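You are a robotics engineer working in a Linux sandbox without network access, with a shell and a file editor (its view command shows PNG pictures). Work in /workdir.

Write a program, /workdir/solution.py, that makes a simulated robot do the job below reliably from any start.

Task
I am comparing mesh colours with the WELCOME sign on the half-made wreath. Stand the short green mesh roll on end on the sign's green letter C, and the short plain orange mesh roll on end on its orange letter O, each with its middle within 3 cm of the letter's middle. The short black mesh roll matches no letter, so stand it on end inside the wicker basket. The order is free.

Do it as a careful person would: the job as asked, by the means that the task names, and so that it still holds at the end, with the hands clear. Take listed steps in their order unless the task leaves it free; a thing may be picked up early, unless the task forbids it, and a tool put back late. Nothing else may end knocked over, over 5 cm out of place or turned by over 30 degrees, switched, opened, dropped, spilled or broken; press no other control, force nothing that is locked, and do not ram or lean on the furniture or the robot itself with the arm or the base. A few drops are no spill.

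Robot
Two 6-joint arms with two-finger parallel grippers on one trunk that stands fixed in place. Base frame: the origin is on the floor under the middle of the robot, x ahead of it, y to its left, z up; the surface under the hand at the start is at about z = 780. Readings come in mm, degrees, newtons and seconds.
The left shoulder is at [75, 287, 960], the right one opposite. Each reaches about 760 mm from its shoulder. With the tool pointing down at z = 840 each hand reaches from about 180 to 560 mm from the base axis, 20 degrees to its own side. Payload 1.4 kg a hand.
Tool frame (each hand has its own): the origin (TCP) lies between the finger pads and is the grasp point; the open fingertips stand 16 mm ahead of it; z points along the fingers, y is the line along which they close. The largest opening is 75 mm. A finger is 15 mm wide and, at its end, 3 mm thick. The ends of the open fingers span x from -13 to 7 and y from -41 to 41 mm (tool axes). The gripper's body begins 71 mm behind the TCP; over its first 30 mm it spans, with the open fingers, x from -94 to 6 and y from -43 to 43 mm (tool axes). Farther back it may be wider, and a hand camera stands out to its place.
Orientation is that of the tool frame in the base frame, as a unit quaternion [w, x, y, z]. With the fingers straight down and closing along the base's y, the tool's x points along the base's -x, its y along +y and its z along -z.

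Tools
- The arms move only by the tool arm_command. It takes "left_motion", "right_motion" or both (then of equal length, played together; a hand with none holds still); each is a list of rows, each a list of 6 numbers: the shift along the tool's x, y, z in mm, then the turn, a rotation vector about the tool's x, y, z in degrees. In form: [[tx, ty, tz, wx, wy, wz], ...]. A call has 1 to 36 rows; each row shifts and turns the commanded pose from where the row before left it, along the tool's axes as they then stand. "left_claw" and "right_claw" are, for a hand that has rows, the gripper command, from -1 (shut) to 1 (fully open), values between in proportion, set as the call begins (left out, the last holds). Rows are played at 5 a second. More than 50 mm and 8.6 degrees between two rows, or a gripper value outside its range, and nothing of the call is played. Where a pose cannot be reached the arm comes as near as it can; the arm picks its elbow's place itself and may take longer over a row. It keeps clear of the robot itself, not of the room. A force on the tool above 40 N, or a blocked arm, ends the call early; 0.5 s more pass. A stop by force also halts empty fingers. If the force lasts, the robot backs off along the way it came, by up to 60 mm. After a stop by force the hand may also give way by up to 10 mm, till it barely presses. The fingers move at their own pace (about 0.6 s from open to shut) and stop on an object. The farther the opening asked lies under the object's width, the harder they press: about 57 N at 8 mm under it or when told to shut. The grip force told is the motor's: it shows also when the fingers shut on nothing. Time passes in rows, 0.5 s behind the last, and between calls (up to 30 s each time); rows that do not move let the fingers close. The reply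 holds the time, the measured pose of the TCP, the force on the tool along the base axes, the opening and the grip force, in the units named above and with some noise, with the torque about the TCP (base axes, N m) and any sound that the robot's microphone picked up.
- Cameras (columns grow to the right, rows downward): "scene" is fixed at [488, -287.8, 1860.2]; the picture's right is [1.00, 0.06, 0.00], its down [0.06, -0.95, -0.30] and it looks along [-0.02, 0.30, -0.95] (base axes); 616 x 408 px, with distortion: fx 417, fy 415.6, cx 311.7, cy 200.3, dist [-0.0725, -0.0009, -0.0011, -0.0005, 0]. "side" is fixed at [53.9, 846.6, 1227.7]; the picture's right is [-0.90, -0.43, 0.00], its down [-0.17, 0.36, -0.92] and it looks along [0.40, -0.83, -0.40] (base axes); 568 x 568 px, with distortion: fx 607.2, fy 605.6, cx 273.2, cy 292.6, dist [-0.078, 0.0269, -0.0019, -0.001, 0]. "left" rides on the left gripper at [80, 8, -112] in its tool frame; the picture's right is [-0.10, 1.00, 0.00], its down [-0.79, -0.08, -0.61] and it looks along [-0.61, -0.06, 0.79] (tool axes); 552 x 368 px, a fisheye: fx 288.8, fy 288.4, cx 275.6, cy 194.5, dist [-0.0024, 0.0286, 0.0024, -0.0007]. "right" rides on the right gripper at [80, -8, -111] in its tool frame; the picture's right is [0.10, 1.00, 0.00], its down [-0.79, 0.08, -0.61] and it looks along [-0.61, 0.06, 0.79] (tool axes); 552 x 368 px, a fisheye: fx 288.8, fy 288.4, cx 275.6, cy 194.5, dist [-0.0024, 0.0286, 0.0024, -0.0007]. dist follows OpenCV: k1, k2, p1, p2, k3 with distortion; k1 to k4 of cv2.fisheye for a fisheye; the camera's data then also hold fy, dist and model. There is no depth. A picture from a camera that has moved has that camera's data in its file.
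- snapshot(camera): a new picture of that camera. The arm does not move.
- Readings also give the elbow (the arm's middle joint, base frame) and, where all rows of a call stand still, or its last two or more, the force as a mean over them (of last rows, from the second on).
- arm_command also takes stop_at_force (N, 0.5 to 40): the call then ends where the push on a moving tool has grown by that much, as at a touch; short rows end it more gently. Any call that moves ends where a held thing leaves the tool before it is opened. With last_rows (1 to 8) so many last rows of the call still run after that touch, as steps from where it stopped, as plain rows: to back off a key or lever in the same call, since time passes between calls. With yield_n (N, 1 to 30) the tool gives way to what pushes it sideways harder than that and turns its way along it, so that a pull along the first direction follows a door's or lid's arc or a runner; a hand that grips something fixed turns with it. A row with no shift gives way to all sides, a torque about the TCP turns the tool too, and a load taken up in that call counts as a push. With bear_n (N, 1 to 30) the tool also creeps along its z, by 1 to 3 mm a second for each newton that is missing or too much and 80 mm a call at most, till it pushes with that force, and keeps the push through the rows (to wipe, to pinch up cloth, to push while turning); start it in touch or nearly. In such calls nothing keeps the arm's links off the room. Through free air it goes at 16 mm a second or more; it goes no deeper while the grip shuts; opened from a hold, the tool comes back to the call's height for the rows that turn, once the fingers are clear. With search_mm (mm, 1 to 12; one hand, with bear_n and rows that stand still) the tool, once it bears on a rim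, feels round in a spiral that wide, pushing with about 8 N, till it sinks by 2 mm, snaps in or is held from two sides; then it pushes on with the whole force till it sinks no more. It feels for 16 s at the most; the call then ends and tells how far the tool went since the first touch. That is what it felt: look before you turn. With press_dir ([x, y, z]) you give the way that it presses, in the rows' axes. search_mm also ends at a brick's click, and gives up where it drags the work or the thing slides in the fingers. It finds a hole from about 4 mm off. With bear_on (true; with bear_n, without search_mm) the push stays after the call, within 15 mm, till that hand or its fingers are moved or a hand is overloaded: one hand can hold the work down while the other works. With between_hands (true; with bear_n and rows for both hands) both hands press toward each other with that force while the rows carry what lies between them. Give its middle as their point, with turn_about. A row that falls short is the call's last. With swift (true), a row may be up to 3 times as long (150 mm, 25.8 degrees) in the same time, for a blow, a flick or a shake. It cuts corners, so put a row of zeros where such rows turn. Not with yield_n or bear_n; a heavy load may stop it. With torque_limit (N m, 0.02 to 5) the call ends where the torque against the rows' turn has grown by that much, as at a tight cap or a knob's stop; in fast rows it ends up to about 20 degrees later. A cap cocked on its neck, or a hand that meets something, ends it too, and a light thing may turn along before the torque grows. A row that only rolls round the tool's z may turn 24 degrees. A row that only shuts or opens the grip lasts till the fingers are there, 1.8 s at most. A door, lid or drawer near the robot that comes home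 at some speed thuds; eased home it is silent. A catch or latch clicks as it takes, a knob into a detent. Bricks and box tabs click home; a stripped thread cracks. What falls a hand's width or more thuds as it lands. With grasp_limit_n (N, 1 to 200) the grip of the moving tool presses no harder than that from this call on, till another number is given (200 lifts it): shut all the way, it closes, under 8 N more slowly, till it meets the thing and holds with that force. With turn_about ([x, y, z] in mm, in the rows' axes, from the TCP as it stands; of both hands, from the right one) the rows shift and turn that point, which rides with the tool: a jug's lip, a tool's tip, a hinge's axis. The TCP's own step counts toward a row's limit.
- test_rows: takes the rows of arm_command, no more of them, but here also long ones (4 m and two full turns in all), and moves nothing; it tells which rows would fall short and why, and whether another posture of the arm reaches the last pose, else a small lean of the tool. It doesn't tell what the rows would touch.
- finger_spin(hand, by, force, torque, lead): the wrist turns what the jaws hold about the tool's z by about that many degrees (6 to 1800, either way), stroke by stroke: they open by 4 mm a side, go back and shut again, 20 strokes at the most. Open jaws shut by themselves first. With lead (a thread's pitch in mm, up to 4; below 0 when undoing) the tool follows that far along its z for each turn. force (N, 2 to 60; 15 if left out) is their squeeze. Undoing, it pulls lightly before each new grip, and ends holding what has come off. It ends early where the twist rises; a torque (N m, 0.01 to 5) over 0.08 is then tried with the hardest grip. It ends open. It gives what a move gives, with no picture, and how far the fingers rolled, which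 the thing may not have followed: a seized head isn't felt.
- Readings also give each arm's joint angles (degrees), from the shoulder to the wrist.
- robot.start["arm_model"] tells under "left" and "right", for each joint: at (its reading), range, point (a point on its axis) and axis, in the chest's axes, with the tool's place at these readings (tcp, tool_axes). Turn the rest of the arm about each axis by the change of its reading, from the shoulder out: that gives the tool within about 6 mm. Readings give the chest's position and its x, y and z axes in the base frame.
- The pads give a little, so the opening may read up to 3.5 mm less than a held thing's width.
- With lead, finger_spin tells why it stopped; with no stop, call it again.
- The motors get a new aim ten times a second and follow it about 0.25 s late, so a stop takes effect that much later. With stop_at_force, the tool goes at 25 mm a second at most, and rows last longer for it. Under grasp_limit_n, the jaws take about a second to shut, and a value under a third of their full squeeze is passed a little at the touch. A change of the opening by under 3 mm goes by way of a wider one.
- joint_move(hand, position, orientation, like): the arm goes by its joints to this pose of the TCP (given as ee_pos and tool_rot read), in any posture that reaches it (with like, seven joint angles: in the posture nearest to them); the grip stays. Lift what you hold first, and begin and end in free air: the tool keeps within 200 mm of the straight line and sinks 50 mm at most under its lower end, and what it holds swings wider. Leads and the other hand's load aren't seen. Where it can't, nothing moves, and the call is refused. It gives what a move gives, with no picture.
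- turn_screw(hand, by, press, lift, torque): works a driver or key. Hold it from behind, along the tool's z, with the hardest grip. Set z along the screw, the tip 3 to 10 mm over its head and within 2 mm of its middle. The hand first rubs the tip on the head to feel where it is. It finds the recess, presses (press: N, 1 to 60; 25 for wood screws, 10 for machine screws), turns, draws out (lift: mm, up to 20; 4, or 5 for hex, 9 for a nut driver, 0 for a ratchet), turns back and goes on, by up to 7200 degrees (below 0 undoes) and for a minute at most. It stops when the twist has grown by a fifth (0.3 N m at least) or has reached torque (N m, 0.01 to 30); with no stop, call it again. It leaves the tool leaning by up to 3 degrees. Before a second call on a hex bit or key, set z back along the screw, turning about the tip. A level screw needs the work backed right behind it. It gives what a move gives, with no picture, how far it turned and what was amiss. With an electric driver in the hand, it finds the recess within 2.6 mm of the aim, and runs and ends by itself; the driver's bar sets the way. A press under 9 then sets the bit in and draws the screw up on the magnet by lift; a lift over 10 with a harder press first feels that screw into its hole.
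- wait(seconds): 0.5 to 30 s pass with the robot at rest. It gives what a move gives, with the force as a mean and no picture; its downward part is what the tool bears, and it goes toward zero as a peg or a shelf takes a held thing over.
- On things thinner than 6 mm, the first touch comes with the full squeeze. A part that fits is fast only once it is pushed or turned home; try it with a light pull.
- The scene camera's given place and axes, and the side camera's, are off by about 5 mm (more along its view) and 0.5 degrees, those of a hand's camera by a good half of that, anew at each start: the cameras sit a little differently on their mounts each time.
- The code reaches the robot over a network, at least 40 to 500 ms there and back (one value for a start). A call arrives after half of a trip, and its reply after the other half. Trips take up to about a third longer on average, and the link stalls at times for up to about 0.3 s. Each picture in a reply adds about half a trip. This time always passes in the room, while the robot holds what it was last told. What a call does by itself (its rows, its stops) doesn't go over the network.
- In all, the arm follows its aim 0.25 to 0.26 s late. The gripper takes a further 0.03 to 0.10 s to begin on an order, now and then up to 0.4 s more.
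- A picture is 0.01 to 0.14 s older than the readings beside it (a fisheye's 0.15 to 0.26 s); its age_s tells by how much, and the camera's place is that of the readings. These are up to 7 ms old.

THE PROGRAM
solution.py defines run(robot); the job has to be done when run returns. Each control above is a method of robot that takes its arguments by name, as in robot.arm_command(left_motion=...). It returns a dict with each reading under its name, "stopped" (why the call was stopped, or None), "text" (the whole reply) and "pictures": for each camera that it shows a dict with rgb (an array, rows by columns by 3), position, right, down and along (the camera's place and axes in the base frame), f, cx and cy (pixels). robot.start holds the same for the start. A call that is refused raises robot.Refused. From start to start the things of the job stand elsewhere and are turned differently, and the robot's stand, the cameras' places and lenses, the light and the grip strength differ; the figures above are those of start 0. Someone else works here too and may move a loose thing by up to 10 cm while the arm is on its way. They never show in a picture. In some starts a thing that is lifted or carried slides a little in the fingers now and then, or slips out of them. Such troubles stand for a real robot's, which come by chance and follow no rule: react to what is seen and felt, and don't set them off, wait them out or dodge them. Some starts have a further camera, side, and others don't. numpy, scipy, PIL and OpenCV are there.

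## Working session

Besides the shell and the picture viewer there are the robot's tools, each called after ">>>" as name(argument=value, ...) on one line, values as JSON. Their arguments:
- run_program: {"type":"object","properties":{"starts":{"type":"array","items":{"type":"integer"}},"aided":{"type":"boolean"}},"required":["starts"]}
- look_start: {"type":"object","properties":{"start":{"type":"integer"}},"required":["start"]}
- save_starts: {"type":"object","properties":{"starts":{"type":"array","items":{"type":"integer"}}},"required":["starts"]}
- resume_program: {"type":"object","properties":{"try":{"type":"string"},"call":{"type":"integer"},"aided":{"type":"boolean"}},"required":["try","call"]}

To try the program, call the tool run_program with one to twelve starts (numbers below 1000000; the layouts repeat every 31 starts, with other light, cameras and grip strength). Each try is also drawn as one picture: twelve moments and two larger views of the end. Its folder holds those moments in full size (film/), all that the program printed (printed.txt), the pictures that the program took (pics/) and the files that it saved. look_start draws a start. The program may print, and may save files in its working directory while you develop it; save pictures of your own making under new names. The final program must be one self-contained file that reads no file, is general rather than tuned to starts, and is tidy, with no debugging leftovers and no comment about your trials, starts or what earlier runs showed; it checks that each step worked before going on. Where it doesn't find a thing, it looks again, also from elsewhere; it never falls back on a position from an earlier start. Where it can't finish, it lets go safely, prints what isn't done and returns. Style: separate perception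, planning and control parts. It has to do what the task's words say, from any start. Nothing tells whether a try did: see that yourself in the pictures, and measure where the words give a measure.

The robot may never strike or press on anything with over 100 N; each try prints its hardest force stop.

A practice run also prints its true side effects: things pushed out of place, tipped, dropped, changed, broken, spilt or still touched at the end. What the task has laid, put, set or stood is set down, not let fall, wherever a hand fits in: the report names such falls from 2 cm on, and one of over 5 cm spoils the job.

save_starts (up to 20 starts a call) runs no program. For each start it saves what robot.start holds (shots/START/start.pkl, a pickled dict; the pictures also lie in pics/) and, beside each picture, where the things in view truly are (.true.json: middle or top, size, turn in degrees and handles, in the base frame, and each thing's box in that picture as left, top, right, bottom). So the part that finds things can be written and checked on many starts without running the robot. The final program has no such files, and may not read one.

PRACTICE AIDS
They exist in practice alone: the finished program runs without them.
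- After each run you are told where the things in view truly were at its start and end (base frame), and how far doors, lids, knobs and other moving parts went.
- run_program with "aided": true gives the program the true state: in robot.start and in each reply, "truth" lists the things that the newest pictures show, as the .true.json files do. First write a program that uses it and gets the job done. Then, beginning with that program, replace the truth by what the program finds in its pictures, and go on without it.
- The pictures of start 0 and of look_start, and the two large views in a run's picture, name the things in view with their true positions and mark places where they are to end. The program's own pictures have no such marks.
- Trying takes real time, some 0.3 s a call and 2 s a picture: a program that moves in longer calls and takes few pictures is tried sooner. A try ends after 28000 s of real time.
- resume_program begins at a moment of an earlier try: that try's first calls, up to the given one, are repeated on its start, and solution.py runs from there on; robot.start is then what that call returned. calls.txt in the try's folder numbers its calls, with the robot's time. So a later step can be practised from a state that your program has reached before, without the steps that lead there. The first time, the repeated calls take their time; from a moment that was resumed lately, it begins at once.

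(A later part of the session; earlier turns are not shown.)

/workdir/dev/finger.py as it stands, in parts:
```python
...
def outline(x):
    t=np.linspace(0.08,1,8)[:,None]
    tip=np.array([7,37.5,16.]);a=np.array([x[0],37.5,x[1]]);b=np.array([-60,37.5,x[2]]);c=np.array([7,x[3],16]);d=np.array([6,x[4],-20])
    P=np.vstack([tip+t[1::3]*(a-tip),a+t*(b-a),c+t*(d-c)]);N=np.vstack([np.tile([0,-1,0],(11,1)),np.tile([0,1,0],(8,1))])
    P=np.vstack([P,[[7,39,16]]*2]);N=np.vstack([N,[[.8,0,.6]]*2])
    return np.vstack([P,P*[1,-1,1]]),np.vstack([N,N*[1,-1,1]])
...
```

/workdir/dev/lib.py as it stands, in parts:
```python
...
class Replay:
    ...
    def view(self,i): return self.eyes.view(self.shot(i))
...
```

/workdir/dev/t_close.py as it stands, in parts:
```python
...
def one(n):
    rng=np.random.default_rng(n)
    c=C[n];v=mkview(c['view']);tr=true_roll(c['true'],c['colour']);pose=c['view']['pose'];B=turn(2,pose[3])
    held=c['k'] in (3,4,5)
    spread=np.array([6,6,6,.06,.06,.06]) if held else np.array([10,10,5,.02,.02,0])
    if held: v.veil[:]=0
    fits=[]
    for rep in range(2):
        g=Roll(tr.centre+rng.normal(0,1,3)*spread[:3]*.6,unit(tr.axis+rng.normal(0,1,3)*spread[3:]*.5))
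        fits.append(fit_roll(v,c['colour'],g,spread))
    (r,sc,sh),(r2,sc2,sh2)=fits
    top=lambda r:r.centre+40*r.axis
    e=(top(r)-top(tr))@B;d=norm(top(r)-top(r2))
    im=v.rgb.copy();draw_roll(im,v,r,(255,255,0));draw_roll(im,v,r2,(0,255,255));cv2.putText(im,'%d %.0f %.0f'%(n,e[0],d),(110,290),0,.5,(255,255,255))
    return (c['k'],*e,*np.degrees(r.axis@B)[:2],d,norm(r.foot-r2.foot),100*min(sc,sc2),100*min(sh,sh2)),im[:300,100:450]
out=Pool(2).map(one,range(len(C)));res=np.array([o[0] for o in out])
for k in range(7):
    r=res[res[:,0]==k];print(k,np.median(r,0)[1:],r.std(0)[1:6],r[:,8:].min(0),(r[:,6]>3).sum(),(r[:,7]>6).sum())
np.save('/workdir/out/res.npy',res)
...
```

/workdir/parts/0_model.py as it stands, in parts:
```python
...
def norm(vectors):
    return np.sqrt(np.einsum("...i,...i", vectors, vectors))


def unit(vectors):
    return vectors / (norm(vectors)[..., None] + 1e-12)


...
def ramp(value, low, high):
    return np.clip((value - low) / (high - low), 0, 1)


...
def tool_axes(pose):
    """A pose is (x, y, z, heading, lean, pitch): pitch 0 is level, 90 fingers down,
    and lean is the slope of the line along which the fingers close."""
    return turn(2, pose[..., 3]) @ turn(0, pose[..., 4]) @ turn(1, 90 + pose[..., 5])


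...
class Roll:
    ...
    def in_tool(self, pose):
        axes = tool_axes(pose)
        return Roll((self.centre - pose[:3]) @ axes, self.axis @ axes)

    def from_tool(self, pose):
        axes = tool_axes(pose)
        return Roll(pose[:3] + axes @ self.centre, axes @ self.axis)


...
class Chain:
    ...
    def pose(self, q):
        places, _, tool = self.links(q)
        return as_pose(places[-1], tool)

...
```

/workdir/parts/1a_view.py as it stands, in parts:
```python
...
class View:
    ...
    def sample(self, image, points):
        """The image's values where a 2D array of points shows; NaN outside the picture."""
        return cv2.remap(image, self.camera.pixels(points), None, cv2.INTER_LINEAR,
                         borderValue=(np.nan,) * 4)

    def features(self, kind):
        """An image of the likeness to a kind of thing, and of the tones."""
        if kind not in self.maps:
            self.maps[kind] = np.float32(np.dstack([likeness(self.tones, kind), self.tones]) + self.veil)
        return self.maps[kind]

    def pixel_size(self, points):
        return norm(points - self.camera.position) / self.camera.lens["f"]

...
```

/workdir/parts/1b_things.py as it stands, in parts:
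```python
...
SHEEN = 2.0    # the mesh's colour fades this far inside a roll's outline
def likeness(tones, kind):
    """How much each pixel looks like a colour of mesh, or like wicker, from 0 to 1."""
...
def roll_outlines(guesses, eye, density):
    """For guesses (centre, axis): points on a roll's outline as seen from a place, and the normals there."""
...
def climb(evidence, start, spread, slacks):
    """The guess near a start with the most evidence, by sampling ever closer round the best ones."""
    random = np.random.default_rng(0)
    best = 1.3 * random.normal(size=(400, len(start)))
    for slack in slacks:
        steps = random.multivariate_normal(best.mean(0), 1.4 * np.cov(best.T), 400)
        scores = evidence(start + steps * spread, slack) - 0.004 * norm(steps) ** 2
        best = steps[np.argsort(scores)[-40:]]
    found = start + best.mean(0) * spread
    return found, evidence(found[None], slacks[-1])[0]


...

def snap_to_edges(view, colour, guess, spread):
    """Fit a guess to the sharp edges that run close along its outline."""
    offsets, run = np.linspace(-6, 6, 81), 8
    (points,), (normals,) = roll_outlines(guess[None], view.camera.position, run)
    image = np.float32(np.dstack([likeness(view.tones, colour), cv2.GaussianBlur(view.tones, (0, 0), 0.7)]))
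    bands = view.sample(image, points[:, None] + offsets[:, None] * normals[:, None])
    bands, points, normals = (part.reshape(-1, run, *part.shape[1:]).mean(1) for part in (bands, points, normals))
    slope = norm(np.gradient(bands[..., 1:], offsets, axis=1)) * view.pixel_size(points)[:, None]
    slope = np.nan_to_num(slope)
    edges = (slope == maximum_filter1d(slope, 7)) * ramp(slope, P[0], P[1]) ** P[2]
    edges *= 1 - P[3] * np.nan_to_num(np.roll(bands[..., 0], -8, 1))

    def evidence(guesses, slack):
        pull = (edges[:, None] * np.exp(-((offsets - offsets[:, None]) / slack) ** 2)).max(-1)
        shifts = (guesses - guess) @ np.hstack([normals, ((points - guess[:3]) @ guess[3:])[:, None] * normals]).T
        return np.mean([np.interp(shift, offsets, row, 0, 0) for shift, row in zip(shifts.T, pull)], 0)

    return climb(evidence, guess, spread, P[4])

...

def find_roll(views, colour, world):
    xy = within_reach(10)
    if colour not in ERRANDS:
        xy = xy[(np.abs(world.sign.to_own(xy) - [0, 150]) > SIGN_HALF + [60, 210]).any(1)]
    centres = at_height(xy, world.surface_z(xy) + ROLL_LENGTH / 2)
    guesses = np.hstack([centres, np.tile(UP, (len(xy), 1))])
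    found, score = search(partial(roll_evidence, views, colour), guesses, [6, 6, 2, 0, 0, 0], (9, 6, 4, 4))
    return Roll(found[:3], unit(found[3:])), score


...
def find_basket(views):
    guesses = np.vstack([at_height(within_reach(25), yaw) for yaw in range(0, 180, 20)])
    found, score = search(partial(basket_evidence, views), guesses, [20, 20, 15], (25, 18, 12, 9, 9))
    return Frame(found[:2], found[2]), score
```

View /workdir/out/bad.png

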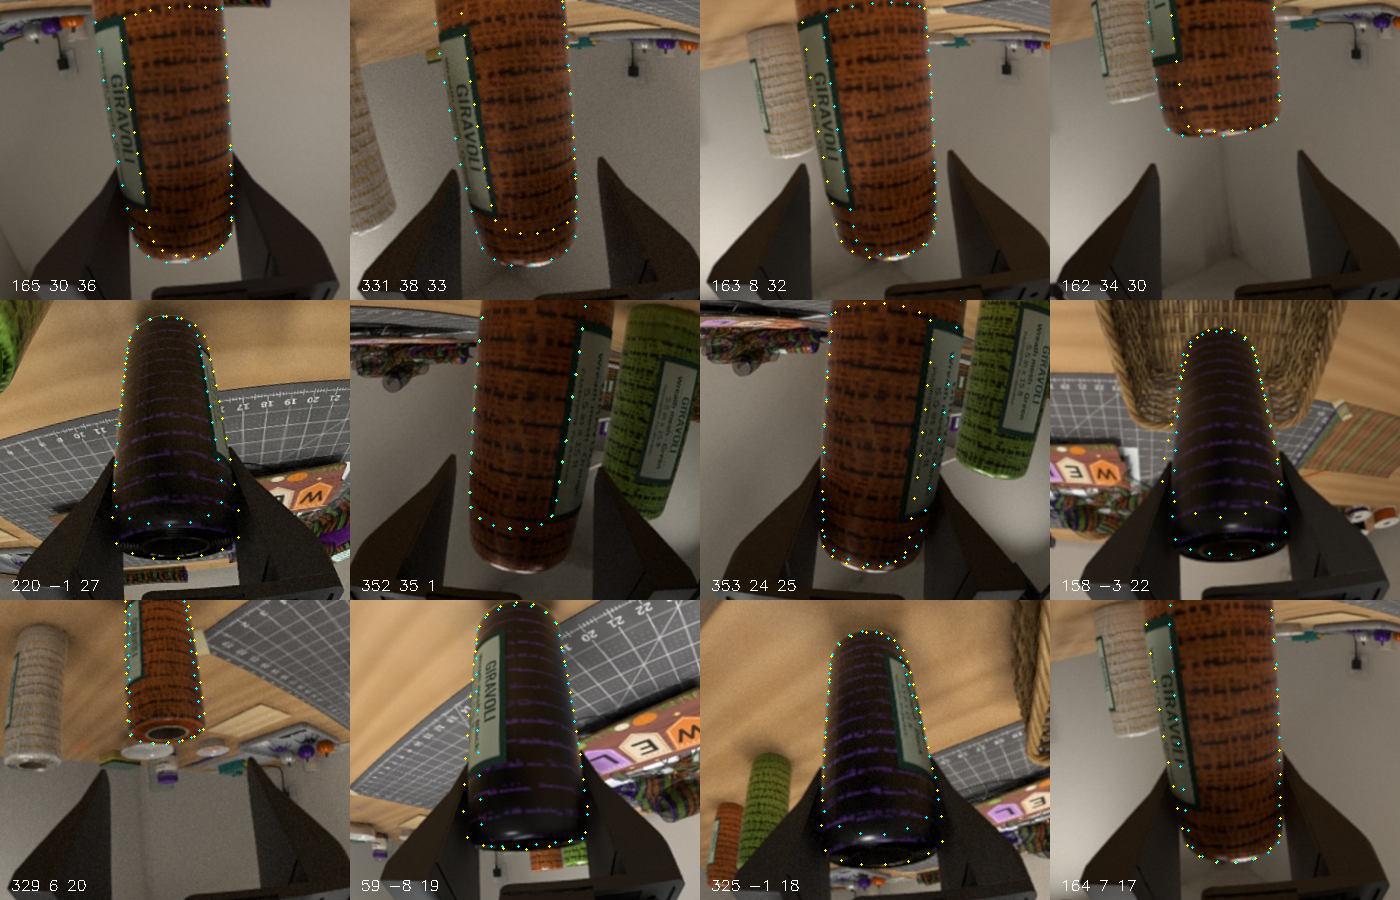

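```bash
cd /workdir && python3 - <<'E'
p='parts/1b_things.py';s=open(p).read()
a=s.index("def snap_to_edges");b=s.index("def find_roll")
s=s[:a]+'''def known_mean(values):
    """The mean of each row's known values, drawn toward zero where only a few are known."""
    return np.nansum(values, 1) / (np.isfinite(values).sum(1) + 1)


def colour_cover(view, colour, guesses, slack):
    """How well outlines enclose a colour. Colour may be missing inside, where the label is."""
    points, normals = roll_outlines(guesses, view.camera.position, 2)
    inside, outside = (known_mean(view.sample(view.features(colour), points + (side - SHEEN) * normals)[..., 0])
                       for side in (-slack, slack))
    return inside - P[5] * outside


def snap_to_edges(view, colour, guess, spread):
    """Fit a guess to the sharp edges that run close along its outline."""
    offsets, run = np.linspace(-6, 6, 81), 8
    (points,), (normals,) = roll_outlines(guess[None], view.camera.position, run)
    image = np.dstack([np.nan_to_num(view.features(colour)[..., 0]), cv2.GaussianBlur(view.tones, (0, 0), 0.7)])
    bands = view.sample(image, points[:, None] + offsets[:, None] * normals[:, None])
    bands, points, normals = (part.reshape(-1, run, *part.shape[1:]).mean(1) for part in (bands, points, normals))
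    slope = norm(np.gradient(bands[..., 1:], offsets, axis=1)) * view.pixel_size(points)[:, None]
    slope = np.nan_to_num(slope)
    spill = np.nan_to_num(bands[:, np.minimum(np.arange(81) + 6, 80), 0])
    edges = (slope == maximum_filter1d(slope, 7)) * ramp(slope, P[0], P[1]) ** P[2] * (1 - spill)

    def evidence(guesses, slack):
        pull = (edges[:, None] * np.exp(-((offsets - offsets[:, None]) / slack) ** 2)).max(-1) - P[3] * spill
        shifts = (guesses - guess) @ np.hstack([normals, ((points - guess[:3]) @ guess[3:])[:, None] * normals]).T
        return np.mean([np.interp(shift, offsets, row) for shift, row in zip(shifts.T, pull)], 0)

    return climb(evidence, guess, spread, P[4])

P=[0.005, 0.06, 1, 0.5, (2, 1.5, 1.2, 1, 0.8, 0.6, 0.5, 0.5), 3, (9, 7, 5, 4, 3, 2.5), (0.7, 0.4)]

def fit_roll(view, colour, near, spread):
    guess, score = climb(partial(colour_cover, view, colour), np.append(near.centre, near.axis), spread, P[6])
    for share in P[7]:
        guess, sharp = snap_to_edges(view, colour, guess, share * spread)
    return Roll(guess[:3], unit(guess[3:])), colour_cover(view, colour, guess[None], 4)[0], sharp


def resting_spread(roll):
    """The ways in which a roll that stands or lies may be off a guess (centre, axis)."""
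    return np.diag([10, 10, 4, 0.02, 0.02, 0] if roll.stands else [10, 10, 4, 0.15, 0.15, 0.02])


def held_spread(roll, pose):
    """The same for a held roll, which can slide and pivot between the fingers."""
    closing = tool_axes(pose)[:, 1]
    across = np.cross(closing, roll.axis)
    slides = np.hstack([[8 * roll.axis, 4 * across, 1.5 * closing], np.zeros((3, 3))])
    pivots = [np.cross(pivot, [roll.centre - pose[:3], roll.axis]).ravel() for pivot in (0.08 * closing, 0.02 * across)]
    return np.vstack([slides, pivots])


'''+s[b:]
s=s.replace("start + steps * spread","start + steps @ spread").replace("best.mean(0) * spread","best.mean(0) @ spread").replace("size=(400, len(start))","size=(400, len(spread))")
s=s.replace("[6, 6, 2, 0, 0, 0]","np.diag([6, 6, 2, 0, 0, 0])").replace("[20, 20, 15]","np.diag([20, 20, 15])")
open(p,'w').write(s)
p='dev/t_close.py';s=open(p).read()
a=s.index("    spread=np");b=s.index("    fits=[]")
s=s[:a]+"    if held: g=tr.in_tool(pose);g.centre[1]=0;tr=g.from_tool(pose)\n    spread=held_spread(tr,pose) if held else resting_spread(tr)\n"+s[b:]
s=s.replace("g=Roll(tr.centre+rng.normal(0,1,3)*spread[:3]*.6,unit(tr.axis+rng.normal(0,1,3)*spread[3:]*.5))","z=rng.normal(0,.6,len(spread))@spread;g=Roll(tr.centre+z[:3],unit(tr.axis+z[3:]))")
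open(p,'w').write(s)
E
cd dev;export OMP_NUM_THREADS=1; python3 t_close.py
```

```text
0 [ 2.  -1.3  2.5 -0.   0.1  0.6  1.9 65.5 37.7] [ 3.1  2.2  4.5  1.1  0.7] [  4.1  21.2] 14 10
1 [ 2.  -0.9  2.6 -0.   0.1  0.5  2.1 73.1 35.1] [ 3.4  2.1  3.6  1.   1. ] [ 29.8  18.7] 6 4
2 [ 1.4 -0.6  2.4 -0.2  0.2  0.2  0.4 72.8 56.2] [ 2.8  2.1  2.9  0.8  0.6] [ 23.4  42.9] 4 2
3 [ 2.6 -0.1  3.7  1.1  0.5  0.8  1.1 71.2 53.2] [ 2.8  0.6  4.9  2.3  0.9] [  0.4  37.8] 15 6
4 [ 1.6 -0.1  3.4  0.1  0.2  1.4  1.4 69.6 52.3] [ 3.2  0.8  4.1  3.   1. ] [ 35.  37.] 18 9
5 [ 0.1 -0.1  4.5 -1.   0.1  1.7  1.6 63.3 52.1] [ 3.6  0.9  4.3  3.6  1. ] [  2.2  35.5] 17 10
6 [ 1.9  0.9  4.1 -0.2 -0.   0.5  1.9 75.7 35.9] [ 6.2  2.8  2.9  0.8  0.7] [ 19.8  12.2] 9 5
```

View /workdir/out/bad.png

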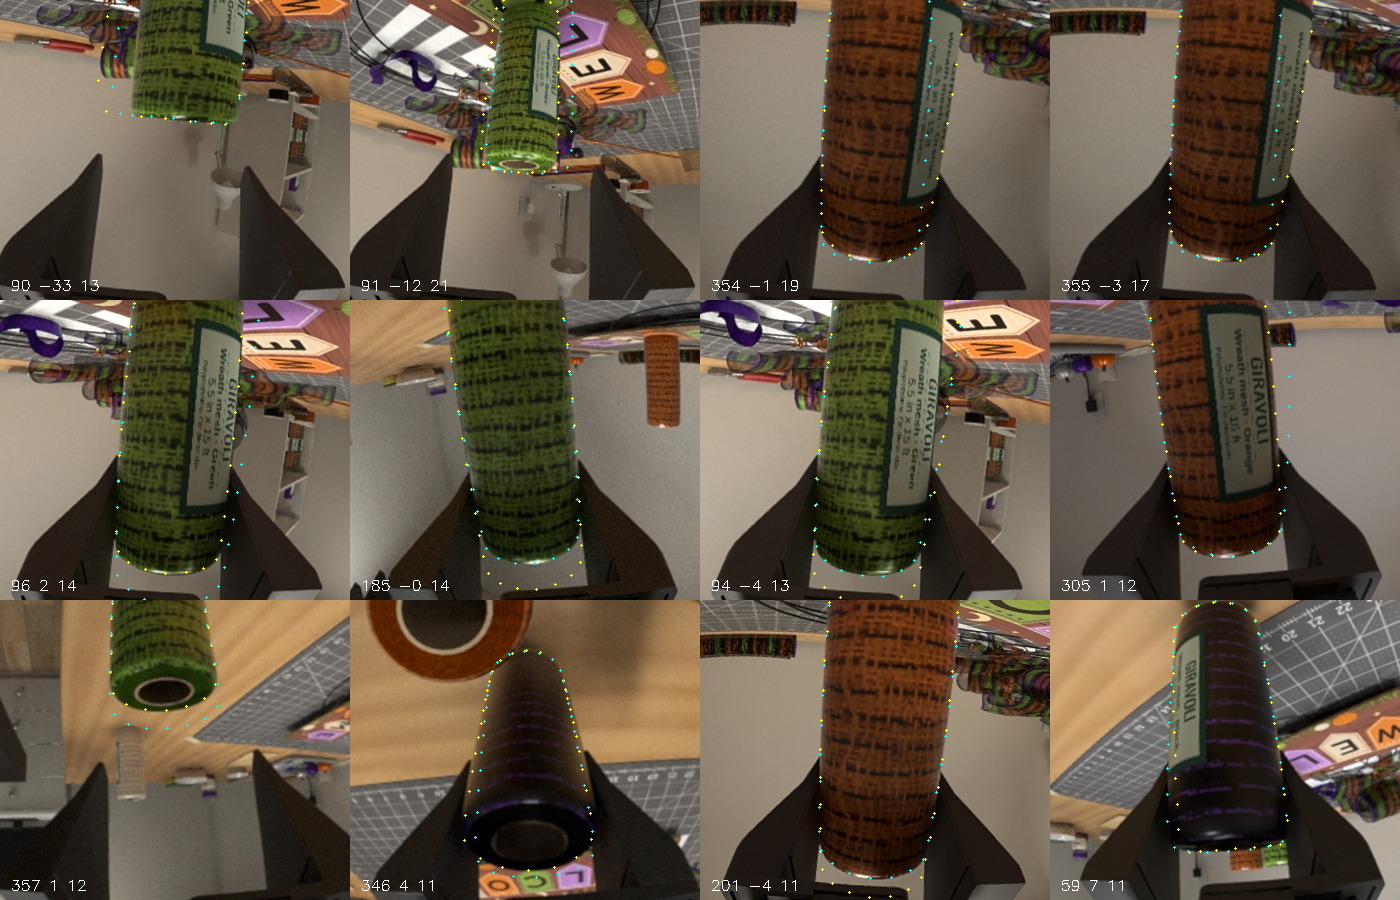

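```bash
cd /workdir && python3 - <<'E'
p='parts/1b_things.py';s=open(p).read()
a=s.index("def colour_cover");b=s.index("def snap_to_edges")
s=s[:a]+'''def colour_cover(view, image, guesses, slack):
    """How well outlines enclose a colour. It may be missing halfway along, where the label is."""
    points, normals = roll_outlines(guesses, view.camera.position, 2)
    depths = slack * np.resize([0.3, 1.0, 0.6, 1.4], points.shape[1])[:, None]
    inside, outside = (view.sample(image, points + (side - SHEEN) * normals)[..., 0] for side in (-depths, depths))
    labelled = norm(points - guesses[:, None, :3]) < 53
    return known_mean(np.where(labelled, P[8], 1) * (inside - 1) - P[5] * outside) + known_mean(inside * 0 + 1)


'''+s[b:]
s=s.replace("def snap_to_edges(view, colour,","def snap_to_edges(view, image,")
s=s.replace("    image = np.dstack([np.nan_to_num(view.features(colour)[..., 0]), cv2.GaussianBlur(view.tones, (0, 0), 0.7)])\n","")
s=s.replace("""    guess, score = climb(partial(colour_cover, view, colour)""","""    coloured = likeness(view.tones, colour) * np.nan_to_num(view.veil[..., 0] + 1, nan=0.5)
    image = np.float32(np.dstack([coloured, cv2.GaussianBlur(view.tones, (0, 0), 0.7)]))
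    guess, score = climb(partial(colour_cover, view, image)""").replace("snap_to_edges(view, colour, guess, share","snap_to_edges(view, image, guess, share").replace("colour_cover(view, colour, guess[None]","colour_cover(view, image, guess[None]")
s=s.replace("3, (9, 7, 5, 4, 3, 2.5), (0.7, 0.4)]","1.3, (10, 8, 6, 5, 4, 3), (0.7, 0.4), 0.35]")
open(p,'w').write(s)
E
cd dev;export OMP_NUM_THREADS=1; python3 t_close.py
```

```text
0 [ 1.8 -1.2  0.7 -0.1  0.2  0.4  1.4 59.8 38.3] [ 3.3  2.2  4.7  0.8  0.6] [ 48.2  24.2] 10 7
1 [ 2.  -0.9  2.9  0.2  0.1  0.3  1.3 67.5 34.3] [ 2.8  2.   3.7  0.9  0.8] [ 41.   23.2] 4 4
2 [ 1.3 -0.7  1.9 -0.2  0.2  0.2  0.3 73.5 57. ] [ 2.8  2.1  2.6  0.8  0.6] [ 52.   41.9] 2 0
3 [ 3.7 -0.3  3.3  1.5  0.4  0.9  0.6 67.9 49.9] [ 2.8  0.6  4.3  2.   0.8] [ 32.4  38.1] 10 3
4 [ 1.3 -0.2  3.  -0.4  0.2  1.   0.8 67.1 49.5] [ 2.6  0.7  4.6  2.5  0.9] [ 36.2  35.9] 9 5
5 [ 0.1 -0.   4.4 -1.5  0.4  0.8  1.2 68.6 50.3] [ 2.8  0.9  4.6  3.1  0.9] [ 27.3  27.3] 15 8
6 [ 2.1  1.1  4.   0.3 -0.   0.5  1.6 70.7 35.4] [ 4.6  2.7  3.1  0.9  0.6] [ 43.7  22.6] 8 7
```

View /workdir/out/bad.png

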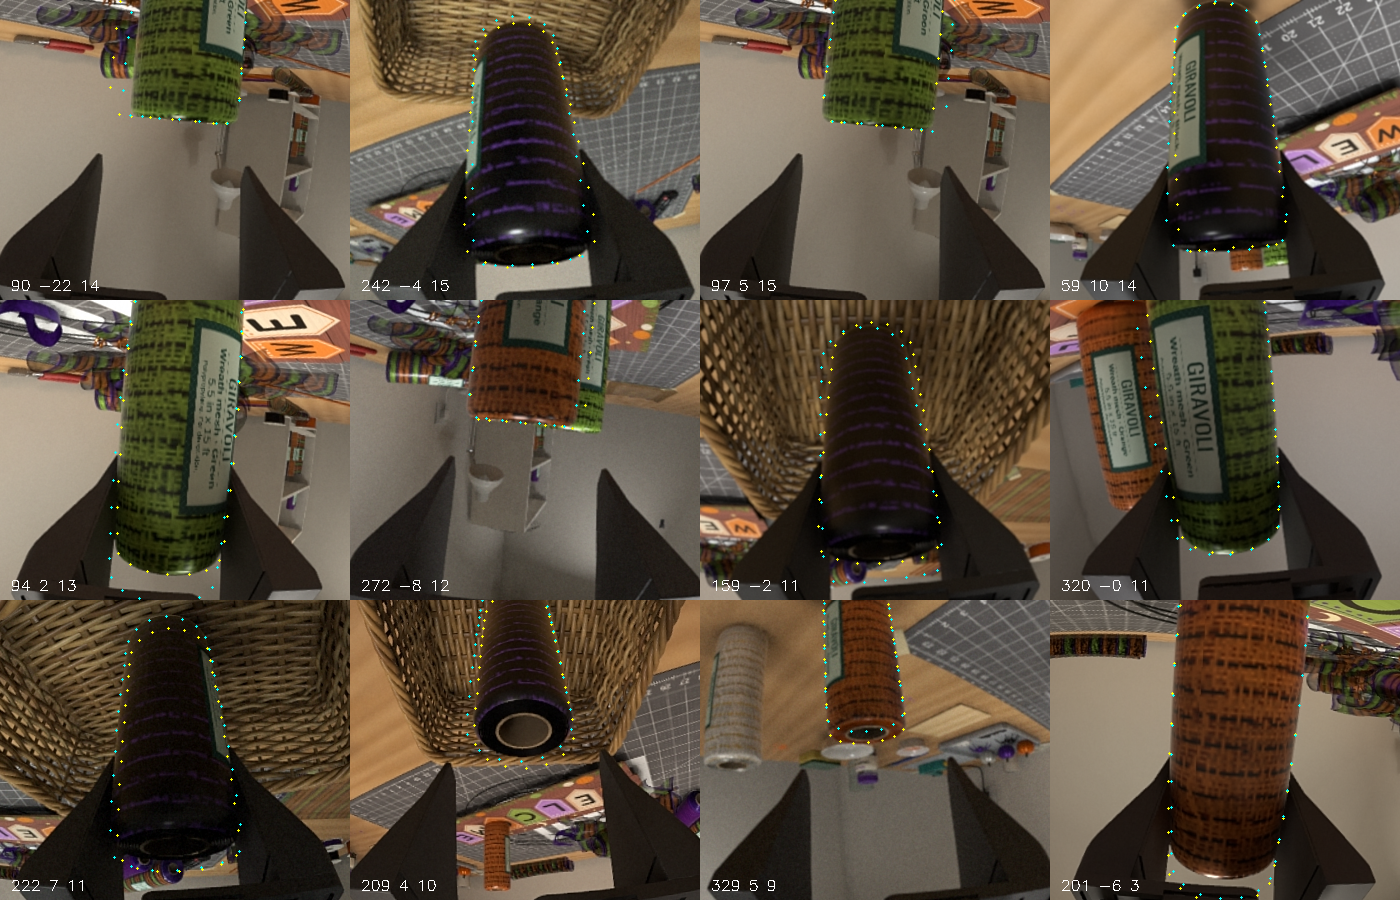

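```bash
cd /workdir && python3 - <<'E'
p='parts/1b_things.py';s=open(p).read()
s=s.replace("""    spill = np.nan_to_num(bands[:, np.minimum(np.arange(81) + 6, 80), 0])
""","""    spill, fill = (np.nan_to_num(np.take(bands[..., 0], np.arange(len(offsets)) + k, 1, mode="clip")) for k in (6, -P[10]))
    fill[norm(points - guess[:3]) < 53] *= P[11]
""").replace("- P[3] * spill\n","- P[3] * spill + P[9] * fill\n").replace("np.linspace(-6, 6, 81)","np.linspace(-9, 6, 101)").replace("0.35]","0.35, 0.7, 24, 0.2]")
open(p,'w').write(s)
p='dev/t_close.py';s=open(p).read()
s=s.replace("for k in range(7):\n","print(sys.argv[1:],'sd',np.round(res[:,1:6].std(0),2).tolist(),'mean',res[:,1:4].mean(0),'d>3',(res[:,6]>3).sum(),'d>8',(res[:,6]>8).sum(),'foot>6',(res[:,7]>6).sum(),'far',(abs(res[:,1]-2)>8).sum())\nfor k in range(7*(len(sys.argv)<2)):\n")
open(p,'w').write(s)
E
cd dev;export OMP_NUM_THREADS=1; for o in "0" "P[9]=1.5;P[3]=1" "P[1]=.035" "P[1]=.12" "P[1]=.15;P[2]=.5" "P[7]=(.4,.25)" "P[7]=(.4,)" "P[10]=32" "P[10]=17" "P[5]=1" "P[8]=.2"; do python3 t_close.py "$o"; done
```

```text
['0'] sd [3.16, 1.85, 3.65, 2.14, 0.78] mean [ 2.6 -0.3  2.5] d>3 49 d>8 5 foot>6 30 far 7
['P[9]=1.5;P[3]=1'] sd [3.6, 1.89, 3.89, 2.5, 0.81] mean [ 3.2 -0.3  2.6] d>3 55 d>8 13 foot>6 36 far 16
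['P[1]=.035'] sd [3.11, 1.84, 3.58, 2.23, 0.78] mean [ 2.6 -0.3  2.6] d>3 61 d>8 6 foot>6 34 far 9
['P[1]=.12'] sd [2.89, 1.86, 3.44, 1.95, 0.76] mean [ 2.3 -0.3  2.3] d>3 37 d>8 8 foot>6 18 far 2
['P[1]=.15;P[2]=.5'] sd [3.05, 1.86, 3.48, 1.99, 0.77] mean [ 2.4 -0.4  2.3] d>3 40 d>8 7 foot>6 26 far 7
['P[7]=(.4,.25)'] sd [3.05, 1.87, 3.36, 2.08, 0.76] mean [ 2.1 -0.3  2.4] d>3 62 d>8 12 foot>6 34 far 6
['P[7]=(.4,)'] sd [3.07, 1.86, 3.24, 2.03, 0.72] mean [ 1.8 -0.4  2.3] d>3 57 d>8 6 foot>6 31 far 4
['P[10]=32'] sd [3.11, 1.83, 3.46, 2.04, 0.76] mean [ 2.5 -0.4  2.8] d>3 55 d>8 7 foot>6 29 far 8
['P[10]=17'] sd [3.09, 1.87, 3.71, 2.02, 0.75] mean [ 2.7 -0.3  2.2] d>3 49 d>8 7 foot>6 25 far 9
['P[5]=1'] sd [3.01, 1.88, 3.77, 2.15, 0.8] mean [ 2.6 -0.4  2.4] d>3 45 d>8 8 foot>6 27 far 7
['P[8]=.2'] sd [3.09, 1.89, 3.63, 2.02, 0.79] mean [ 2.5 -0.3  2.4] d>3 46 d>8 10 foot>6 24 far 10
```

```bash
cd /workdir/dev;export OMP_NUM_THREADS=1; for o in "P[1]=.2" "P[1]=.2;P[9]=.35;P[3]=.3" "P[1]=.12;P[9]=.35;P[3]=.3" "P[1]=.12;P[9]=.35;P[3]=.3;P[5]=1.1;P[8]=.25" "P[1]=.12;P[9]=.35;P[3]=.3;P[4]=(1.5,1.2,1,.8,.7,.6,.5,.4,.4,.3)"  "P[1]=.12;P[9]=.35;P[3]=.3;P[4]=(2.5,2,1.5,1.2,1,.8,.8)" "P[1]=.12;P[9]=.35;P[3]=.3;P[7]=(.7,.7,.4)" "P[1]=.12;P[9]=.35;P[3]=.3;P[7]=(.7,)"; do python3 t_close.py "$o"; done
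```

```text
['P[1]=.2'] sd [2.93, 1.84, 3.39, 1.91, 0.76] mean [ 2.1 -0.4  2.1] d>3 30 d>8 6 foot>6 17 far 5
['P[1]=.2;P[9]=.35;P[3]=.3'] sd [2.88, 1.86, 3.27, 1.86, 0.73] mean [ 1.9 -0.4  2. ] d>3 27 d>8 4 foot>6 15 far 4
['P[1]=.12;P[9]=.35;P[3]=.3'] sd [2.82, 1.86, 3.37, 1.83, 0.74] mean [ 2.1 -0.4  2.2] d>3 24 d>8 7 foot>6 15 far 2
['P[1]=.12;P[9]=.35;P[3]=.3;P[5]=1.1;P[8]=.25'] sd [2.8, 1.85, 3.45, 1.76, 0.74] mean [ 2.  -0.4  2.1] d>3 33 d>8 6 foot>6 15 far 1
['P[1]=.12;P[9]=.35;P[3]=.3;P[4]=(1.5,1.2,1,.8,.7,.6,.5,.4,.4,.3)'] sd [2.9, 1.85, 3.42, 1.92, 0.77] mean [ 2.1 -0.3  2.3] d>3 39 d>8 8 foot>6 21 far 3
['P[1]=.12;P[9]=.35;P[3]=.3;P[4]=(2.5,2,1.5,1.2,1,.8,.8)'] sd [2.7, 1.85, 3.36, 1.78, 0.71] mean [ 2.2 -0.3  2.2] d>3 31 d>8 6 foot>6 21 far 1
['P[1]=.12;P[9]=.35;P[3]=.3;P[7]=(.7,.7,.4)'] sd [2.8, 1.85, 3.46, 1.9, 0.78] mean [ 2.1 -0.4  2.2] d>3 34 d>8 7 foot>6 17 far 3
['P[1]=.12;P[9]=.35;P[3]=.3;P[7]=(.7,)'] sd [2.68, 1.83, 3.35, 1.75, 0.71] mean [ 1.9 -0.4  2.2] d>3 33 d>8 7 foot>6 18 far 2
```

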